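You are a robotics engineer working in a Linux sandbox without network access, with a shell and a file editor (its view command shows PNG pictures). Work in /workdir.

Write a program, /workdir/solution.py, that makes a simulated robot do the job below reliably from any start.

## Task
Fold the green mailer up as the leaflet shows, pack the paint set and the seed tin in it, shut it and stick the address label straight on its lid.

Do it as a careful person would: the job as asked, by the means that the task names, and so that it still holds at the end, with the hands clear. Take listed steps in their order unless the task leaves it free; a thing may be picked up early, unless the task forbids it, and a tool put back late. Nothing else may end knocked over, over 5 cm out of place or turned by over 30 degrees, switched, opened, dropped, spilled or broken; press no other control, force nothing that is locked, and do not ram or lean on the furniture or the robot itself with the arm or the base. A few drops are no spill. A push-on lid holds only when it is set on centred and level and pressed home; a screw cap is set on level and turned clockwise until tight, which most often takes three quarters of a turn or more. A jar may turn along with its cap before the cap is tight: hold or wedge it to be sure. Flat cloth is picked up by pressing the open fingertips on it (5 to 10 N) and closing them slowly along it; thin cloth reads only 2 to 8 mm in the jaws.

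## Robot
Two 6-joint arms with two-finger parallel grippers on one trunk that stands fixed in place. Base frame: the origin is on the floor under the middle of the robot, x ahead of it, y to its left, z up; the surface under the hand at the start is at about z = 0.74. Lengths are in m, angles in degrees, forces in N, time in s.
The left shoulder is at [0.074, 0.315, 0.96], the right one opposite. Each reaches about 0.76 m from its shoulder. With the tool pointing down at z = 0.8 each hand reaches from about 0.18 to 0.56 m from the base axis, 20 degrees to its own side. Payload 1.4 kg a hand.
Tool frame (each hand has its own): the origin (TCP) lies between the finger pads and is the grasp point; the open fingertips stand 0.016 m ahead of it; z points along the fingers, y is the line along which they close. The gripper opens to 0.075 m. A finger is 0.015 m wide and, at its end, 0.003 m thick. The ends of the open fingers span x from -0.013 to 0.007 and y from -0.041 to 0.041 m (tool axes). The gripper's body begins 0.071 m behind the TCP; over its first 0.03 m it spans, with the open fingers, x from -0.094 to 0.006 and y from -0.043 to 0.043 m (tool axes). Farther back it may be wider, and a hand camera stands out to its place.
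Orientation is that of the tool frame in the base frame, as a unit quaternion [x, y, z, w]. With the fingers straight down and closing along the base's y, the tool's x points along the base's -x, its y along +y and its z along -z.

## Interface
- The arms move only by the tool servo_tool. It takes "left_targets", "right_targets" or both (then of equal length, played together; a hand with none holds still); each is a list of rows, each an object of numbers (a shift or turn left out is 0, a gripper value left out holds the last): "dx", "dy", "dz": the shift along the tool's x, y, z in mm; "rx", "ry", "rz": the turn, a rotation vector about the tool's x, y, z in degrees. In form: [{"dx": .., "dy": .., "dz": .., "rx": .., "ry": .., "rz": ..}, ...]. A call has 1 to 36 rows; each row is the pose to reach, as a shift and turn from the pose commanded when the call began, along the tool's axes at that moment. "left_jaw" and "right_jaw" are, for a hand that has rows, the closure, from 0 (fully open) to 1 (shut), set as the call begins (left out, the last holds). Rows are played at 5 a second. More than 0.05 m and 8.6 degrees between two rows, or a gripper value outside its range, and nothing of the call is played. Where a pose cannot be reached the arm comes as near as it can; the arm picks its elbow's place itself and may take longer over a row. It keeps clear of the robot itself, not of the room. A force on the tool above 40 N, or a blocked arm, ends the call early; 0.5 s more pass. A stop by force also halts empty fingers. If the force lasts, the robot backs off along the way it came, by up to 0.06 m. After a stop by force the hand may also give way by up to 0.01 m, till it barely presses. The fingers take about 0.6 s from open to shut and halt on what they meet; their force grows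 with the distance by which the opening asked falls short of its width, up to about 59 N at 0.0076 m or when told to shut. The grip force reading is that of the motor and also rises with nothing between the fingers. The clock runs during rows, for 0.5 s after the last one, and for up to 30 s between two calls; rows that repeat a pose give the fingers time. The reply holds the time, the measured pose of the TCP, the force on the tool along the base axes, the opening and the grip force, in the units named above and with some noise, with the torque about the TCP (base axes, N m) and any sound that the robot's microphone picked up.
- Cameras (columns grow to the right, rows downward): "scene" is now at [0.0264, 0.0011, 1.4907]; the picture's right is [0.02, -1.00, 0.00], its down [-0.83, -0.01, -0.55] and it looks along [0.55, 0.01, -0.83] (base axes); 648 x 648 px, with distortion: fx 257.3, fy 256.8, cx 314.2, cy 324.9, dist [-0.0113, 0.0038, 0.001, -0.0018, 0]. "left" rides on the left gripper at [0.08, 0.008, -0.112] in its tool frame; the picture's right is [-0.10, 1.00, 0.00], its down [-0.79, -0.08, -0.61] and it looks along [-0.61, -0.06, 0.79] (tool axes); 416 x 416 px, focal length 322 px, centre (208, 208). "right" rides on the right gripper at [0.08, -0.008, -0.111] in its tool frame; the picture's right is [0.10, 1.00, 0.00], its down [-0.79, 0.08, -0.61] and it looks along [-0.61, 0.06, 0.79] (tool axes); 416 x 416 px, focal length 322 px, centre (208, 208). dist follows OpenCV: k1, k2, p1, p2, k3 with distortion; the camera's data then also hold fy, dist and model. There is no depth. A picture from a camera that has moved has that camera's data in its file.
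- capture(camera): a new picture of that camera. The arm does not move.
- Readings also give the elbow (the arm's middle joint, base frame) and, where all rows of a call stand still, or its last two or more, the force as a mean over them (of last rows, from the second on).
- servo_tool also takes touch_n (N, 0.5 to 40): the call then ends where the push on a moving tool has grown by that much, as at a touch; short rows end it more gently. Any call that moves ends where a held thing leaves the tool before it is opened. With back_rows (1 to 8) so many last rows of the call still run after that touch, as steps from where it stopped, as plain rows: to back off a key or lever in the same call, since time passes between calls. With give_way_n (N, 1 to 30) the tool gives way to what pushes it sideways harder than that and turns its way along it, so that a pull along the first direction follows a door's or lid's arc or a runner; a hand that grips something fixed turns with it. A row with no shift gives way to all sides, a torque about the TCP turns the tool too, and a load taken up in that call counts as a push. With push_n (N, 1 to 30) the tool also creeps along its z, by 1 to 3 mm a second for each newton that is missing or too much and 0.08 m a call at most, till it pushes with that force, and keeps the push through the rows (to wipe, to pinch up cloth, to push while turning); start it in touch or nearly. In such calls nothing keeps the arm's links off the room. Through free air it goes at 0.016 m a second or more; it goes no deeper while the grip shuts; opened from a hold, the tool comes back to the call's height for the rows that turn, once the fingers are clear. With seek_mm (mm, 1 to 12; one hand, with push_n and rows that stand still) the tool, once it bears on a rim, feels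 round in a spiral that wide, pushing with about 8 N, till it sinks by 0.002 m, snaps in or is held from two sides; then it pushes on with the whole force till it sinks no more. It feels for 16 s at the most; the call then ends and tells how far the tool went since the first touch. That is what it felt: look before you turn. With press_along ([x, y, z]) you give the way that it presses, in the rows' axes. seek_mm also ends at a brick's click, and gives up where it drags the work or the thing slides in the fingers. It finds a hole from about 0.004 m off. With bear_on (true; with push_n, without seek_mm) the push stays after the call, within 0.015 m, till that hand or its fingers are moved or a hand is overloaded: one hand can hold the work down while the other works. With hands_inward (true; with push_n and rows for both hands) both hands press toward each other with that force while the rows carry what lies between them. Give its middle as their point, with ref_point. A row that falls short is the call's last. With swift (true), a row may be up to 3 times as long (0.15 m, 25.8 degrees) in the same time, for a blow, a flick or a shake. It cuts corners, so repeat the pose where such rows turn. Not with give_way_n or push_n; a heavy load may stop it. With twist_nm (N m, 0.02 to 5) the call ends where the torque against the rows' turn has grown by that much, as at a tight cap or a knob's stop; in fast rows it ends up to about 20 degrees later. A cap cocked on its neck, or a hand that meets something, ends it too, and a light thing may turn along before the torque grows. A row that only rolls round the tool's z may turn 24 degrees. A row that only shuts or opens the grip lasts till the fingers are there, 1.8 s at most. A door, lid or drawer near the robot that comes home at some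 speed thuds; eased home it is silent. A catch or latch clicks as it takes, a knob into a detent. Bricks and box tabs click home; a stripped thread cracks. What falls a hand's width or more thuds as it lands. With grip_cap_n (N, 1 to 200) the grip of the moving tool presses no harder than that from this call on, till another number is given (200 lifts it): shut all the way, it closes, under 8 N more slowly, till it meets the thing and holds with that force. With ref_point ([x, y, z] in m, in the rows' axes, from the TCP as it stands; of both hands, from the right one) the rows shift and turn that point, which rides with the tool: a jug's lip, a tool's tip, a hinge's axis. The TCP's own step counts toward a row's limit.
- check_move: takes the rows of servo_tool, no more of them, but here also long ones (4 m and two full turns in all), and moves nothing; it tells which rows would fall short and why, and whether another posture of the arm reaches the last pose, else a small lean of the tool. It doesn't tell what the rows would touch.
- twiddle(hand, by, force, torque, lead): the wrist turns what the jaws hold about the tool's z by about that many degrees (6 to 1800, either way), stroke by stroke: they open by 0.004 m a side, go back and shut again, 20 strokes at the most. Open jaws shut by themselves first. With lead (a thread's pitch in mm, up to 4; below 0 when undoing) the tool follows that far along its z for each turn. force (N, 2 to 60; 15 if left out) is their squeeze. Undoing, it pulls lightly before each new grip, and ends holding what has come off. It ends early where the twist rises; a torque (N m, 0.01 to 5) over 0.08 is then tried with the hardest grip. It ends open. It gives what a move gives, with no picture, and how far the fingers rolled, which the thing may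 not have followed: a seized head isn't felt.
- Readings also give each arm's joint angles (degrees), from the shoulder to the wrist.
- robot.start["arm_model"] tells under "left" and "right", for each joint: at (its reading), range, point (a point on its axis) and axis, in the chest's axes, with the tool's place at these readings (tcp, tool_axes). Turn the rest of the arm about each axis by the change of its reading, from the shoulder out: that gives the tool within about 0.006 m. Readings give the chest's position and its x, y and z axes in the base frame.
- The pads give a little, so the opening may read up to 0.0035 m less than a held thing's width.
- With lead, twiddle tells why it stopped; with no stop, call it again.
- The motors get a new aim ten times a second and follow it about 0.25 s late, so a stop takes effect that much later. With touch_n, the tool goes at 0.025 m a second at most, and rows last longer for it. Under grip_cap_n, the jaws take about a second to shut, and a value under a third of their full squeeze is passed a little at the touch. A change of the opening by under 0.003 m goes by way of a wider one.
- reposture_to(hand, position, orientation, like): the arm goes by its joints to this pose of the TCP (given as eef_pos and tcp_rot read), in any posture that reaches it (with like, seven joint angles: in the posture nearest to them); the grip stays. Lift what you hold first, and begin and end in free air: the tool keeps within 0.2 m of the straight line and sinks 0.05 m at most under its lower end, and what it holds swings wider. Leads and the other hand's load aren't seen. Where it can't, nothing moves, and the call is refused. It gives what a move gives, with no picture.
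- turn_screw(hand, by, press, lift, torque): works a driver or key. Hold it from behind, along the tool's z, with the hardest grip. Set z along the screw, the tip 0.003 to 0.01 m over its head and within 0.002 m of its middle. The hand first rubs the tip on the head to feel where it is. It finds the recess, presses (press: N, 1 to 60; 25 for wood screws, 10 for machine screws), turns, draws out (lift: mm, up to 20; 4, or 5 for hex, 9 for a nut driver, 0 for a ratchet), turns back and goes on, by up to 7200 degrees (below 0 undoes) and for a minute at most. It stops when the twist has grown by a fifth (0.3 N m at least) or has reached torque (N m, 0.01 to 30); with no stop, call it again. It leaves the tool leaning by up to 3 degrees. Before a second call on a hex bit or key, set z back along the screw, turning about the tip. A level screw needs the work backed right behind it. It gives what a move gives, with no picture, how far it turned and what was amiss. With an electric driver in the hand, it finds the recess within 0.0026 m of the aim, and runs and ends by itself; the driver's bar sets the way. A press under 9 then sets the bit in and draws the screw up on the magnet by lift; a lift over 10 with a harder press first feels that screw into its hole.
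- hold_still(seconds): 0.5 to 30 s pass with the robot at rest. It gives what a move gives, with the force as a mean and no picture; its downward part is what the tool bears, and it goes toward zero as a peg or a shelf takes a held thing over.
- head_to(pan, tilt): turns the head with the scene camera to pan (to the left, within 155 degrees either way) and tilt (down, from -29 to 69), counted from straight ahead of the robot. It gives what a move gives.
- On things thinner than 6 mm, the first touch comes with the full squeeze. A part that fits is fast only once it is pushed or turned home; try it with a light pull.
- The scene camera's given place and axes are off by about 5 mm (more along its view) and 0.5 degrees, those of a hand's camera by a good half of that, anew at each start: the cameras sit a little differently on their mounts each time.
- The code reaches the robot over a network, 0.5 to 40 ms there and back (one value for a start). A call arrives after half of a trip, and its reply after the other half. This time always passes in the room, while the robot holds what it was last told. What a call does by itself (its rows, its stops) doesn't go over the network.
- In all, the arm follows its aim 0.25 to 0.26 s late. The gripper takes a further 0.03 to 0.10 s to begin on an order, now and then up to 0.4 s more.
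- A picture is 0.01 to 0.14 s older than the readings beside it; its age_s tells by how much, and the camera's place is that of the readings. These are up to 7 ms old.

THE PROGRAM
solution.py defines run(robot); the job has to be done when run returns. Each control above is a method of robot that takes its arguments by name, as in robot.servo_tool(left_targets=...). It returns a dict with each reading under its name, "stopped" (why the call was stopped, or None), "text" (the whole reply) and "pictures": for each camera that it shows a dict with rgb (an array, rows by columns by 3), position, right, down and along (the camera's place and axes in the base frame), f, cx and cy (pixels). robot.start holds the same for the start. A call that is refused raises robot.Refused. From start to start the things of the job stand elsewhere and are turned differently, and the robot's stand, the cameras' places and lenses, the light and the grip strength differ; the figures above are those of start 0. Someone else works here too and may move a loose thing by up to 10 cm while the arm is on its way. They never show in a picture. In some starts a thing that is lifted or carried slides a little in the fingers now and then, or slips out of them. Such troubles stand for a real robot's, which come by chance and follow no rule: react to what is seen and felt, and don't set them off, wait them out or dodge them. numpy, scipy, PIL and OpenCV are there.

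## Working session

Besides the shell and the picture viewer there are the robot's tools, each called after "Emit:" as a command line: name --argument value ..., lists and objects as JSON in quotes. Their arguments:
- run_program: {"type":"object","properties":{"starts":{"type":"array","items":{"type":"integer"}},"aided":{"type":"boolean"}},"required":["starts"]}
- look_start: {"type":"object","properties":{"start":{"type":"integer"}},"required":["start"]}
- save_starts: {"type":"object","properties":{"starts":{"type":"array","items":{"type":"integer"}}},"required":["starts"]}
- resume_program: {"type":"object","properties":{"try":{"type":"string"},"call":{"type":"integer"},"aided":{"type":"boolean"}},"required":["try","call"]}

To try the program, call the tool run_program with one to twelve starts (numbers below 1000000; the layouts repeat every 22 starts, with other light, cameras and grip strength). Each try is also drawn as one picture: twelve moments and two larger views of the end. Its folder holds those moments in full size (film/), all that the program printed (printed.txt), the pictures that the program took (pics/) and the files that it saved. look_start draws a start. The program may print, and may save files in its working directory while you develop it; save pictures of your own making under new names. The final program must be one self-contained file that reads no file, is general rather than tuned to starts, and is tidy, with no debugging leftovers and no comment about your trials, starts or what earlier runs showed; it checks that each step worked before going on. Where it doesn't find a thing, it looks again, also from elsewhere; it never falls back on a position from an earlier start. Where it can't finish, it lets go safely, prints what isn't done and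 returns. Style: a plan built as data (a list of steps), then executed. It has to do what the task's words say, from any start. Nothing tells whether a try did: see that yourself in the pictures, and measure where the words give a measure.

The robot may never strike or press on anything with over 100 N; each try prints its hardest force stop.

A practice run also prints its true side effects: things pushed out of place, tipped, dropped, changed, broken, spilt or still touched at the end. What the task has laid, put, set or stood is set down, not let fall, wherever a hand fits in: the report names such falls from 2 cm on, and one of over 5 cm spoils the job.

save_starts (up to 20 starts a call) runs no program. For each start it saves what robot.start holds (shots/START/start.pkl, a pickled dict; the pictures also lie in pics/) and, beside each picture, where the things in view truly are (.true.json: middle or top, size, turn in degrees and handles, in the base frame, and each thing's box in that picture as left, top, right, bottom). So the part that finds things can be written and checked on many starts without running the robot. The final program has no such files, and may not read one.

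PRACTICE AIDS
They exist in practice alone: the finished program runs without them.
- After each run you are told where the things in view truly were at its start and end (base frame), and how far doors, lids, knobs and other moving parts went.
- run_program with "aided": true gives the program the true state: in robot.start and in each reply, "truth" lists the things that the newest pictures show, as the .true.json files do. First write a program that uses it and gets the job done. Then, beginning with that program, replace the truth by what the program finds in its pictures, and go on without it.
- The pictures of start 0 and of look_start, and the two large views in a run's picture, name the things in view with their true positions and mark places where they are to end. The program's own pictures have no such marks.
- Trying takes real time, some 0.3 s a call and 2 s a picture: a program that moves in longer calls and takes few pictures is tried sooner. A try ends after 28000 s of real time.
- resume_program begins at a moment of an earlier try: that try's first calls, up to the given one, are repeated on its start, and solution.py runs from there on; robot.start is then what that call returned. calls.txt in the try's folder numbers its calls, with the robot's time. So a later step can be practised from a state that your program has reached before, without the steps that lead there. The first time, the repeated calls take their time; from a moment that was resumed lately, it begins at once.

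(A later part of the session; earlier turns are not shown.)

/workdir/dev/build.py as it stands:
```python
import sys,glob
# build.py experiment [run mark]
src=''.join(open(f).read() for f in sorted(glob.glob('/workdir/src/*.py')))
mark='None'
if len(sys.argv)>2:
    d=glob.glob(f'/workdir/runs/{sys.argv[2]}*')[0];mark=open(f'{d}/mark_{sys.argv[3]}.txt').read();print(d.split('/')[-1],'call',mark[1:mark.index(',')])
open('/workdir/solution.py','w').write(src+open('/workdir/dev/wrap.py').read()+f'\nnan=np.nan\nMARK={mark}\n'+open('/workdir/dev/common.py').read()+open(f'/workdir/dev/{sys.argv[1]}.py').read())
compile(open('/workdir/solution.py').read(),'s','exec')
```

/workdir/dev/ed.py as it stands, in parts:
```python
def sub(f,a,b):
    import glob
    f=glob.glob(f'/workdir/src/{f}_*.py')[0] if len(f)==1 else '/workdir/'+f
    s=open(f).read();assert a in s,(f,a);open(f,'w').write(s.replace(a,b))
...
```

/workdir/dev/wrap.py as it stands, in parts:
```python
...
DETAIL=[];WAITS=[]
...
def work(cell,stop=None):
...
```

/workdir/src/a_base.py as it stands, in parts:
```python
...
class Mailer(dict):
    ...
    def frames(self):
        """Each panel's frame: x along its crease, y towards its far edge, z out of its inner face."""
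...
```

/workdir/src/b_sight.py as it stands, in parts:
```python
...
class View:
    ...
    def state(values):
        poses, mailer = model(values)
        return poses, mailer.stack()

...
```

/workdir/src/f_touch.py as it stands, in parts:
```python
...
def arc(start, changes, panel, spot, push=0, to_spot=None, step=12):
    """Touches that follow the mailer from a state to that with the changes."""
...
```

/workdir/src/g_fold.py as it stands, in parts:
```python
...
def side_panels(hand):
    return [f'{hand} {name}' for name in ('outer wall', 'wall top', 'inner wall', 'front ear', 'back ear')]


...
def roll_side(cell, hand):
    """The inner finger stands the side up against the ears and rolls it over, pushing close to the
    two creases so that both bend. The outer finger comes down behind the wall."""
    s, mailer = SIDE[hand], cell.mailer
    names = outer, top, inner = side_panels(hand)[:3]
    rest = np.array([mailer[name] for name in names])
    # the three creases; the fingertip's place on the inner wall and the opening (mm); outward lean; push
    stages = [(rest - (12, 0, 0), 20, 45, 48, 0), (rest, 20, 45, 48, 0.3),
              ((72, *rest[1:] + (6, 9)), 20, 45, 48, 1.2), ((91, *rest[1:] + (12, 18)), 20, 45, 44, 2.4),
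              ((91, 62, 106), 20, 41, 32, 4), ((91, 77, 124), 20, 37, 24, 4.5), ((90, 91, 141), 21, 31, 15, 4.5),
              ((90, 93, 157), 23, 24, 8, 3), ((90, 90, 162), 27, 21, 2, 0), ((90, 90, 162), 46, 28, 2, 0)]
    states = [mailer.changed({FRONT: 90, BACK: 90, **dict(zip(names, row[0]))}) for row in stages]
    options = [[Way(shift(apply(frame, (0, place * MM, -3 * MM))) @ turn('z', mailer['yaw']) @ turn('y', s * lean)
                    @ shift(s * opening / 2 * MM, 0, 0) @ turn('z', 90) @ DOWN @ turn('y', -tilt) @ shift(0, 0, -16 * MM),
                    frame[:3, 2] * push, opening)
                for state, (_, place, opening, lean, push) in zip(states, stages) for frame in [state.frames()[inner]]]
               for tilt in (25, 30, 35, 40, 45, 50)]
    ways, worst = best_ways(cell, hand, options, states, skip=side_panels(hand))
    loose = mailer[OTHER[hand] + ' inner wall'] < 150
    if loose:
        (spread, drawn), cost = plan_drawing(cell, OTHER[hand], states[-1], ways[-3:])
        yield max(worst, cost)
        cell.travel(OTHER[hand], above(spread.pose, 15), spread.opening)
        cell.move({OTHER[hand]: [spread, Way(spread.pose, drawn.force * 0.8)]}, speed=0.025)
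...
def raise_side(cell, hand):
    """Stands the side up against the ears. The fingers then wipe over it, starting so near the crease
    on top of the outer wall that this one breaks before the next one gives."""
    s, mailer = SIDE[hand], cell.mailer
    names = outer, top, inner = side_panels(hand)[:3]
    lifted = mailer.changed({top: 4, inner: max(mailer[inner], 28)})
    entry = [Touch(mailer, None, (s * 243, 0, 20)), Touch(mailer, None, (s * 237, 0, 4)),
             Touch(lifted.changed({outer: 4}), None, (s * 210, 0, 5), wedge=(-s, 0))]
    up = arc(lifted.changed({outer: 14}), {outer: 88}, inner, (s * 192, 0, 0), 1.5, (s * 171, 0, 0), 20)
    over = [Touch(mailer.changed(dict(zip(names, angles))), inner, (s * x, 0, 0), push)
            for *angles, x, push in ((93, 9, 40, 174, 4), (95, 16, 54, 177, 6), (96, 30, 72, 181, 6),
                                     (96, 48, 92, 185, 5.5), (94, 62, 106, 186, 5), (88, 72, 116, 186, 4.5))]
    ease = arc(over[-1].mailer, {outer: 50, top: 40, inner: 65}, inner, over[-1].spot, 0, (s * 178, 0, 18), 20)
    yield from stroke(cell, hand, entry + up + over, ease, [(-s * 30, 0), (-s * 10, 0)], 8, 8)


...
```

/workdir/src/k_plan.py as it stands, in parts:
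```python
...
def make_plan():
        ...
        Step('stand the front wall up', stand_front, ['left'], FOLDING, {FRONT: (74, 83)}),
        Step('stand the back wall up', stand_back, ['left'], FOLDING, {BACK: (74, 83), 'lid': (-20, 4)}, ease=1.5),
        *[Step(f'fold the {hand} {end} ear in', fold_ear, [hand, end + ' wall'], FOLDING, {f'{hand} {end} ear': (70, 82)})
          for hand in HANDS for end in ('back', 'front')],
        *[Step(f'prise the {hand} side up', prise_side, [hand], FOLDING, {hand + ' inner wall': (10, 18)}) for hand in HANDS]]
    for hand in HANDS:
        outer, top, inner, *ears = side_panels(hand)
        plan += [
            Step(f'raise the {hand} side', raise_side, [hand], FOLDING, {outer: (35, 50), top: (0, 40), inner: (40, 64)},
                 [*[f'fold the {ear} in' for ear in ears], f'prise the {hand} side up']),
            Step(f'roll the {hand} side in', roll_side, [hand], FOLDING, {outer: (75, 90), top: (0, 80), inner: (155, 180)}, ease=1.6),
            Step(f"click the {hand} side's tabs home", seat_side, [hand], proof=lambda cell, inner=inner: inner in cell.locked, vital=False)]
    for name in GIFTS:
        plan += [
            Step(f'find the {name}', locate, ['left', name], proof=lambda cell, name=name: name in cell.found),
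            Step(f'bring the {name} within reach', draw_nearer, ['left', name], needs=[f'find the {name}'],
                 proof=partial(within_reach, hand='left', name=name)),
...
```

```bash
cd /workdir && cat dev/wrap.py dev/common.py dev/ed.py; cat v.sh w.sh s.sh o.sh
```

```text
# ===== development wrapper =====
import pickle, sys, traceback, base64, zlib, time
np.set_printoptions(suppress=True, linewidth=200, precision=1)
SH={'front wall':'F','back wall':'B','lid':'lid','tuck flap':'tuck'}
for s_ in HANDS:
    for n_,k_ in (('front ear','fe'),('back ear','be'),('outer wall','o'),('wall top','t'),('inner wall','i'),('lid wing','w')): SH[s_+' '+n_]=s_[0].upper()+k_
class Spy:
    def __init__(s, r): s.r=r; s.start=r.start; s.Refused=r.Refused; s.n=0; s.truth={}; s.pics=[]; s.t=0; s.fresh=[]; s.note(r.start)
    def note(s, o):
        s.t=o.get('t',s.t)
        if o.get('truth') is not None:
            s.fresh=[t['name'] for t in o['truth']]
            for t in o['truth']: s.truth[t['name']]=t
    def __getattr__(s, k):
        def f(**kw):
            s.n+=1; o=getattr(s.r,k)(**kw); s.note(o)
            for line in o['text'].splitlines():
                if any(w in line for w in ('click','thud','sound','heard','crack')): print('   sound',s.t,line[:100])
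            if o.get('stopped'): print('   stop',s.t,o['stopped'][:90],[f.name for f in traceback.extract_stack() if f.name not in('f','play','move','move_')][-2:])
            return o
        return f
def true_mailer(cell):
    T=cell.robot.truth; m=Mailer(cell.mailer or {})
    for n in SH:
        if 'green mailer '+n in cell.robot.fresh: m[n]=T['green mailer '+n]['now']
    for h in HANDS:
        if f'green mailer {h} inner wall' in cell.robot.fresh: m[h+' inner wall']+=T.get(f'green mailer {h} wall top',{'now':0})['now']
    if 'green mailer' in cell.robot.fresh:
        t=T['green mailer']; d=getattr(cell,'gauge',(0,0,0)); m.update(x=t['centre'][0]*1000+d[0],y=t['centre'][1]*1000+d[1],yaw=t['yaw']+d[2],tilt=t['tilt'])
    m.fresh=[n for n in SH if 'green mailer '+n in cell.robot.fresh]+['x','y','yaw','tilt']*('green mailer' in cell.robot.fresh)
    return m
LAST=Mailer()
def brief(m):
    c=[n for n in ('x','y','yaw','tilt',*SH) if n in m.fresh and abs(m[n]-LAST[n])>1.4];LAST.update({n:m[n] for n in c})
    return ' '.join(f"{SH.get(n,n)}={m[n]:.0f}" for n in c)
def show(cell, tag='', *hands):
    s=f"{cell.robot.t:.0f} #{cell.robot.n} {tag} "; I=inverse(cell.mailer.pose)
    for h in hands:
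        s+=f"{h[0]}{np.round(apply(I@cell.pose(h),TIP)/MM).astype(int).tolist()} e{np.round(I[:3,:3]@(apply(cell.pose(h),TIP)-apply(cell.aimed(h),TIP))/MM).astype(int).tolist()} F{np.round(I[:3,:3]@cell.push(h),1).tolist()} w{cell.grip(h):.0f} "
    print((s+(brief(true_mailer(cell)) if cell.robot.truth else '')).replace(', ',','))
_look=Cell.look
def look_(s,c):
    v=_look(s,c); s.robot.pics.append(dict(n=s.robot.n,cam=c,picture={k:x for k,x in v.lens.items() if k!='rgb'},pose=v.pose,balls=[s.arms[h].balls(s.joints(h),s.grip(h)) for h in HANDS],mailer=dict(s.mailer or {}),true=dict(true_mailer(s)),truth=dict(s.robot.truth),fresh=s.robot.fresh,tool={h:s.pose(h) for h in HANDS})); return v
Cell.look=look_
def plain(v):
    if isinstance(v,Mailer): return ('@M',{k:float(x) for k,x in v.items()})
    if isinstance(v,Block): return ('@B',plain(v.pose),plain(v.size))
    if isinstance(v,Arm): return ('@A','left' if v.foot[1,3]>0 else 'right',plain(v.error))
    if isinstance(v,Way): return ('@W',*map(plain,v))
    if isinstance(v,set): return ('@S',sorted(v))
    if isinstance(v,np.ndarray): return ('@N',v.tolist())
    if isinstance(v,np.generic): return v.item()
    if isinstance(v,dict): return {k:plain(x) for k,x in v.items()}
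    if isinstance(v,(list,tuple,set)): return [plain(x) for x in v]
    return v
def rich(v):
    if isinstance(v,tuple):
        if v[0]=='@M': return Mailer(v[1])
        if v[0]=='@B': return Block(rich(v[1]),rich(v[2]))
        if v[0]=='@W': return Way(*map(rich,v[1:]))
        if v[0]=='@S': return set(v[1])
        if v[0]=='@N': return np.array(v[1])
        a=Arm(v[1]); a.error=rich(v[2]); return a
    if isinstance(v,dict): return {k:rich(x) for k,x in v.items()}
    if isinstance(v,list): return [rich(x) for x in v]
    return v
def mark(cell,name):
    open(f'mark_{name}.txt','w').write(repr((cell.robot.n,plain({k:v for k,v in cell.__dict__.items() if k not in('robot','reply')}))))
    show(cell,'== '+str(name))
final_run=run
def run(robot):
    spy=Spy(robot); out=sys.stdout; sys.stdout=open('out.txt','w',buffering=1)
    try:
        if MARK:
            cell=Cell.__new__(Cell); cell.__dict__.update(rich(MARK[1])); cell.__dict__.setdefault("clicks",0); cell.unsure=set(cell.__dict__.get("unsure",HANDS)); cell.locked=set(cell.__dict__.get("locked",[])); cell.robot=spy; cell.reply=robot.start; spy.n=MARK[0]
            if 'left_eef_pos' not in robot.start: cell.wait(0.5)
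        else: cell=Cell(spy)
        main(cell)
    except Exception: print([(f.name,f.lineno) for f in traceback.extract_tb(sys.exc_info()[2])][1:], repr(sys.exc_info()[1])[:400])
    sys.stdout.close(); sys.stdout=out
    pickle.dump(spy.pics,open('views.pkl','wb'))
def peek(cell,tag,*hands,cams=('scene',),keep=False):
    F=[]
    for c in cams:
        cell.look(c);F+=cell.robot.fresh;cell.robot.fresh=F
        if cell.robot.truth: cell.seen=true_mailer(cell)
        if keep and cell.robot.truth: cell.mailer=cell.seen
    show(cell,tag,*hands)
def att(cell,pose):
    R=inverse(cell.mailer.pose)[:3,:3]@pose[:3,:3];z=-R[:,2]
    return f"[lean{np.degrees(np.arccos(min(1,z[2]))):.0f}@{np.degrees(np.arctan2(z[1],z[0])):.0f} cam@{np.degrees(np.arctan2(R[1,0],R[0,0])):.0f}]"
def told(cell,tag,plan):
    ways,hold,c=plan;A=[att(cell,w.pose) for w in ways]
    print(tag,f'strain {c:.2f} hold',att(cell,hold.pose),(apply(inverse(cell.mailer.pose)@hold.pose,TIP)/MM).round()[:2],'push',*[a for i,a in enumerate(A) if i==0 or a!=A[i-1]]);return ways,hold
def terms(cell,hand,way,mailer,others):
    arm,o=cell.arms[hand],cell.arms[OTHER[hand]];q=arm.joints(way.pose);led=q+arm.lead(q,way.force)
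    s=np.minimum(q-arm.LOW,arm.HIGH-q);c,r=arm.balls(np.nan_to_num(q),0);add=np.r_[np.repeat([0.1,0.016,0.011,0.005],2),np.zeros(len(r)-8)]
    G={'table':c[:,2]-TABLE+add-r,**{k:b.distance(c)-r for k,b in cell.blocks.items()},**{SH.get(n,n):mailer.distance(c,[p for p in PANELS if p!=n])+add-r for n in PANELS}}
    k=min(G,key=lambda k:G[k].min())
    ap=min([min(cell.apart({hand:q,OTHER[hand]:o.joints(w.pose)},dict(left=0,right=0)),cell.apart({hand:led,OTHER[hand]:o.joints(w.pose)+o.lead(o.joints(w.pose),w.force)},dict(left=0,right=0))) for w in others]+[1])
    return f"{att(cell,way.pose)} J{s.argmin()+1}:{s.min():.0f} {k}#{G[k].argmin()}:{G[k].min()/MM:.0f} ap{ap/MM:.0f} sag{np.linalg.norm((arm.read_pose(led)-arm.read_pose(q))[:3,3])/MM:.0f}"
_pp=plan_pair
def plan_pair(cell,hand,touches,*a,**k):
    ways,hold,c=_pp(cell,hand,touches,*a,**k)
    C=[strain(cell,hand,w.pose[None],w.force,[t.mailer],[hold])[0] for w,t in zip(ways,touches)]
    for i in sorted(np.argsort(C)[-2:]):
        if C[i]>0.6: print(f'   way{i} {C[i]:.1f}',terms(cell,hand,ways[i],touches[i].mailer,[hold]))
    C=[strain(cell,OTHER[hand],hold.pose[None],hold.force,[t.mailer],ways)[0] for t in touches[k.get('held',slice(None))]];i=np.argmax(C)
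    if C[i]>0.6: print(f'   hold{i} {C[i]:.1f}',terms(cell,OTHER[hand],hold,touches[i].mailer,ways))
    told(cell,sys._getframe(2).f_code.co_name,(ways,hold,c))
    return ways,hold,c
def told(cell,tag,plan):
    ways,hold,c=plan;A=[att(cell,ways[i].pose) for i in np.linspace(0,len(ways)-1,4).astype(int)]
    print(tag,f'strain {c:.2f} hold',att(cell,hold.pose),(apply(inverse(cell.mailer.pose)@hold.pose,TIP)/MM).round()[:2],'push',*[a for i,a in enumerate(A) if i==0 or a!=A[i-1]]);return ways,hold

DETAIL=[];WAITS=[]
_move=Cell.move
def move_(s,ways,*a,**k):
    _move(s,ways,*a,**k);who=sys._getframe(1).f_code.co_name;up=sys._getframe(2).f_code.co_name
    if any(d in (who,up,NOW[0]) for d in DETAIL): peek(s,' .'+who,*ways,cams=list(ways))
    else: s.robot.fresh=[];show(s,' .'+who,*ways)
Cell.move=move_
_wait=Cell.wait
def wait_(s,t):
    _wait(s,t)
    if t>1 and s.mailer: peek(s,' .wait',*HANDS,cams=['scene',*HANDS] if NOW[0] in DETAIL+WAITS else [NOW[1]])
Cell.wait=wait_
NOW=['','scene']
_observe=observe
def observe(cell,views=None,hidden=()):
    _observe(cell,views,hidden);T={};m=cell.mailer
    for p in cell.robot.pics[-3:]:
        p['watch']=f'{NOW[0]}{cell.robot.n}'
        T.update({n:v for n,v in p['true'].items() if n in('x','y','yaw') and 'green mailer' in p['fresh'] or 'green mailer '+n in p['fresh']})
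    c=[n for n in ('x','y','yaw',*SH) if abs(m[n]-SEEN[n])>3];SEEN.update({n:m[n] for n in c})
    print('  seen',*[f'{SH.get(n,n)}={m[n]:.0f}' for n in c],'|',*[f'{SH.get(n,n)}{m[n]-T[n]:+.0f}' for n in T if abs(wrap(m[n]-T[n]))>5])
SEEN=Mailer()
_choose=choose_place
def choose_place(cell,step,c):
    t=time.process_time();out=sys.stdout;sys.stdout=open('/dev/null','w')
    try: p=_choose(cell,step,c)
    finally: sys.stdout=out
    print(f'  strain {c:.1f}',*([] if p is cell.mailer else ['-> slide',*[round(p[k]) for k in PLACES]]),f'({time.process_time()-t:.0f}s)'*(time.process_time()-t>1));return p
choose_place_=choose_place
_attempt=Foreman.attempt
def attempt_(s,step):
    c=s.cell;NOW[:]=step.action.__name__,(step.args[0] if step.args else 'scene')
    c.boss=[s.tried,s.finished,TOP[0]];name=f'{c.robot.n}'
    open(f'mark_{name}.txt','w').write(repr((c.robot.n,plain({k:v for k,v in c.__dict__.items() if k not in('robot','reply')}))))
    print(f'== {c.robot.t:.0f}s #{name}',NOW[0],*step.args,'RETRY'*(step.what in s.tried))
    _attempt(s,step)
    if step.action is survey and c.mailer and 'green mailer' in c.robot.truth:
        t=c.robot.truth['green mailer'];m=c.mailer;c.gauge=(m['x']-t['centre'][0]*1000,m['y']-t['centre'][1]*1000,0);print('  gauge',np.round(c.gauge),'edge',round(c.table_edge,3),list(c.blocks))
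    if step.action is calibrate: print('  .',c.arms[step.args[0]].error.round(1))
    if not s.holds(step): print('  FAILED')
Foreman.attempt=attempt_
TOP=['']
_let_go=let_go
def let_go(cell):
    if sys.exc_info()[2]: print('  at',*[f.name for f in traceback.extract_tb(sys.exc_info()[2])][2:])
    _let_go(cell)
def work(cell,stop=None):
    f=Foreman(cell,make_plan());names=list(f.steps)
    if hasattr(cell,'boss'): f.tried,f.finished,first=cell.boss;names=names[names.index(first):]
    for n in names:
        TOP[0]=n
        if not f.ensure(f.steps[n]):
            print('GAVE UP',n)
            if f.steps[n].vital: break
        if stop and stop in n: return
    else: print('ALL DONE',round(cell.robot.t),'cpu',round(time.process_time()))
    let_go(cell);watch(cell);cell.park()
_tow=tow
def tow(cell,grips,path_from):
    n=cell.robot.n;a=Mailer(cell.mailer)
    _tow(cell,grips,path_from);m=cell.mailer;t=true_mailer(cell)
    print('  tow',*[(apply(g,TIP)/MM).round().astype(int)[:2].tolist() for g in grips.values()],f'{(cell.robot.n-n-10)//3}x ->',*[round(m[k]) for k in PLACES],*[f'({k}{wrap(m[k]-t[k]):+.0f})' for k in PLACES if abs(wrap(m[k]-t[k]))>4])
def upright(cell,hand,point):
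    d=point[:2]-cell.arms[hand].foot[:2,3]
    return shift(point)@turn('z',np.degrees(np.arctan2(d[1],d[0])))@DOWN@turn('y',-np.clip((np.linalg.norm(d)-0.36)*150,8,40))@shift(0,0,-0.016)
def drag(cell,goal,spots={'left':(-125,20),'right':(125,20)}):
    goal=cell.mailer.changed(goal)
    P={h:upright(cell,h,cell.mailer.at(*spots[h],CARD)[:3,3]) for h in HANDS};F=np.array([0,0,-5.])
    G={h:upright(cell,h,goal.at(*spots[h],CARD)[:3,3]) for h in HANDS};D={h:F+2.8*unit(apply(G[h],TIP)-apply(P[h],TIP)) for h in HANDS}
    for h in HANDS: cell.travel(h,above(P[h],20),0)
    cell.move({h:[P[h],Way(P[h],F),Way(P[h],D[h]),Way(G[h],D[h])] for h in HANDS},speed=0.04)
    cell.move({h:[cell.pose(h),above(cell.pose(h),30)] for h in HANDS})
    cell.mailer=goal
QUIET=[]
def probe(cell,tag,hand):
    if not any(tag.startswith(q) for q in QUIET): peek(cell,tag,hand,cams=[hand])
def do(cell,name,f,*a):
    f(cell,*a);k=len(cell.robot.pics);V=watch(cell);T={}
    cell.mailer=m=fit_mailer(V,cell.mailer,[n for n in STEP_TO if 'top' not in n and n not in cell.locked])
    for p in cell.robot.pics[k:]:
        p['watch']=name
        T.update({n:v for n,v in p['true'].items() if n in('x','y','yaw') and 'green mailer' in p['fresh'] or 'green mailer '+n in p['fresh']})
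    if not T: cell.mailer=Mailer(p['mailer'])
    mark(cell,name);print('     misfit',*[f'{SH.get(n,n)}{m[n]-T[n]:+.0f}' for n in T if abs(m[n]-T[n])>4])
def true_block(cell,name):
    if name not in cell.robot.truth: return cell.blocks[name]
    t=cell.robot.truth[name];g=cell.gauge
    return Block(shift(np.array(t['centre'])+(g[0]*MM,g[1]*MM,0))@turn('z',t['yaw']),tuple(t['size']))
def sub(f,a,b):
    import glob
    f=glob.glob(f'/workdir/src/{f}_*.py')[0] if len(f)==1 else '/workdir/'+f
    s=open(f).read();assert a in s,(f,a);open(f,'w').write(s.replace(a,b))
def put(f,name,text):
    """replace the top-level def"""
    import glob,re
    f=glob.glob(f'/workdir/src/{f}_*.py')[0] if len(f)==1 else '/workdir/'+f
    s=open(f).read();m=re.search(r'^def '+name+r'\(.*?(?=^\n\n\S|\Z)',s,re.S|re.M)
    text=text.strip('\n')+'\n'
    s=s[:m.start()]+text+s[m.end():] if m else s+'\n\n'+text
    open(f,'w').write(s)
# compact log
grep -v ' \.\|strain.*hold\|  way\|  hold' $1 | sed 's/^== [0-9]*s /\n/' | tr -s ' ' | awk 'BEGIN{RS="";FS="\n"}{gsub(/\n/,"");print}' | cut -c1-${2:-260}
# troubles only
for d in runs/$1*; do echo "### ${d#runs/}"; sh v.sh $d/out.txt 2000 | grep -v calibrate | grep 'While\|FAILED\|GAVE\|Error\|ALL DONE\|RETRY' | sed 's/While trying to [^:]*:/!!/g' | cut -c1-${2:-300} | head -${3:-4}; done
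# section of a log: run mark
awk -v m="#$2 " '/^== /{p=index($0,m)>0} p' runs/$1*/out.txt | cut -c1-${3:-170}
cat $(ls -d /workdir/runs/* | tail -1)/out.txt
```

```bash
cd /workdir && python3 - <<'E'
import sys;sys.path.insert(0,'dev')
from ed import *
sub('src/g_fold.py',"""            for *angles, x, push in ((93, 9, 40, 174, 4), (95, 16, 54, 177, 6), (96, 30, 72, 181, 6),
                                     (96, 48, 92, 185, 5.5), (94, 62, 106, 186, 5), (88, 72, 116, 186, 4.5))]
    ease = arc(over[-1].mailer, {outer: 50, top: 40, inner: 65}""","""            for *angles, x, push in ((93, 9, 40, 174, 4), (95, 16, 54, 177, 6), (96, 30, 72, 181, 6), (96, 48, 90, 185, 4))]
    ease = arc(over[-1].mailer, {outer: 50, top: 32, inner: 55}""")
sub('src/g_fold.py',"    names = outer, top, inner = side_panels(hand)[:3]\n    rest =","    names = side_panels(hand)[:3]\n    rest =")
sub('src/g_fold.py',"for frame in [state.frames()[inner]]]","for frame in [state.frames()[names[2]]]]")
sub('k',"{outer: (35, 50), top: (0, 40), inner: (40, 64)}","{outer: (35, 54), top: (0, 32), inner: (38, 54)}")
E
cat > dev/all.py <<'E'
def main(cell):
    DETAIL.extend(['raise_side','roll_side','seat_side','fold_flap','lower_lid','tuck_flap','press_lid'])
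    WAITS.extend(['fold_wing'])
    work(cell)
E
python3 dev/build.py all; time OMP_NUM_THREADS=1 python3 dev/fake.py 2>&1 | tail -5; cat dev/fake.py | head -40
```

```text
  FAILED
GAVE UP calibrate the right arm
363 #258  .let_go l[-498,-265,262] e[0,0,3] F[-0.1,-0.2,-1.7] w75 
364 #260  .let_go r[578,-194,236] e[1,0,-1] F[0.1,0.1,0.5] w30 
 cpu 30
"""Dry run of solution.py on a robot that follows perfectly."""
import sys,os,pickle,numpy as np,time
sys.path.insert(0,'/workdir');os.chdir('/workdir/tmp')
import solution as S
class Fake:
    class Refused(Exception): pass
    def __init__(s):
        s.start=pickle.load(open('/workdir/shots/16/start.pkl','rb'));s.t=0;s.start.pop('truth',None)
        st=S.rich(S.MARK[1]) if S.MARK else S.Cell(s).__dict__;s.P=dict(st['command']);s.w={h:st['opening'][h]/1000 for h in S.HANDS};s.start.update(s.rep())
    def rep(s):
        o=dict(t=s.t,text='',stopped=None)
        for h in S.HANDS: o.update({h+'_eef_pos':s.P[h][:3,3],h+'_tcp_rot':S.Rotation.from_matrix(s.P[h][:3,:3]).as_quat(),h+'_grip_width':s.w[h],h+'_joint angles':[0]*7})
        return o
    def check_move(s,**k): return dict(text='')
    def hold_still(s,seconds): s.t+=seconds;return s.rep()
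    def reposture_to(s,**k): return s.rep()
    def head_to(s,**k): return s.rep()
    def capture(s,camera): return dict(text='',pictures=s.start['pictures'])
    def servo_tool(s,**k):
        for h in S.HANDS:
            if h+'_targets' in k:
                r=list(k[h+'_targets'][-1].values());s.P[h]=s.P[h]@S.rigid(np.array(r[:3])/1000,r[3:]);n=len(k[h+'_targets'])
            if h+'_jaw' in k: s.w[h]=0.075*(1-k[h+'_jaw'])
        s.t+=n*0.2+0.5;return s.rep()
t=time.time();S.run(Fake());print(open('out.txt').read(),'cpu',round(time.time()-t))
real	0m30.693s
user	0m30.195s
sys	0m0.434s
```

```bash
cd /workdir && time OMP_NUM_THREADS=1 timeout 500 python3 dev/sim.py all 16 2>&1 | tail -5; tail -12 tmp/sim16.txt | cut -c1-200
```

```text
== 1192s #804 fold_flap left 
  strain 1.5 
== 1267s #837 lower_lid left 
  strain 0.3 
== 1308s #864 tuck_flap left 
== 1338s #900 press_lid left 
== 1384s #921 locate_label right 
== 1388s #923 stick_label right 
  strain 0.4 
== 1445s #955 press_label 
  strain 0.0 
ALL DONE 1517 cpu 221
real	3m41.899s
user	3m35.904s
sys	0m5.695s
```

```bash
cd /workdir && python3 dev/build.py all; grep -c . solution.py; tail -5 solution.py
```

```text
1949
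    return Block(shift(np.array(t['centre'])+(g[0]*MM,g[1]*MM,0))@turn('z',t['yaw']),tuple(t['size']))
def main(cell):
    DETAIL.extend(['raise_side','roll_side','seat_side','fold_flap','lower_lid','tuck_flap','press_lid'])
    WAITS.extend(['fold_wing'])
    work(cell)
```

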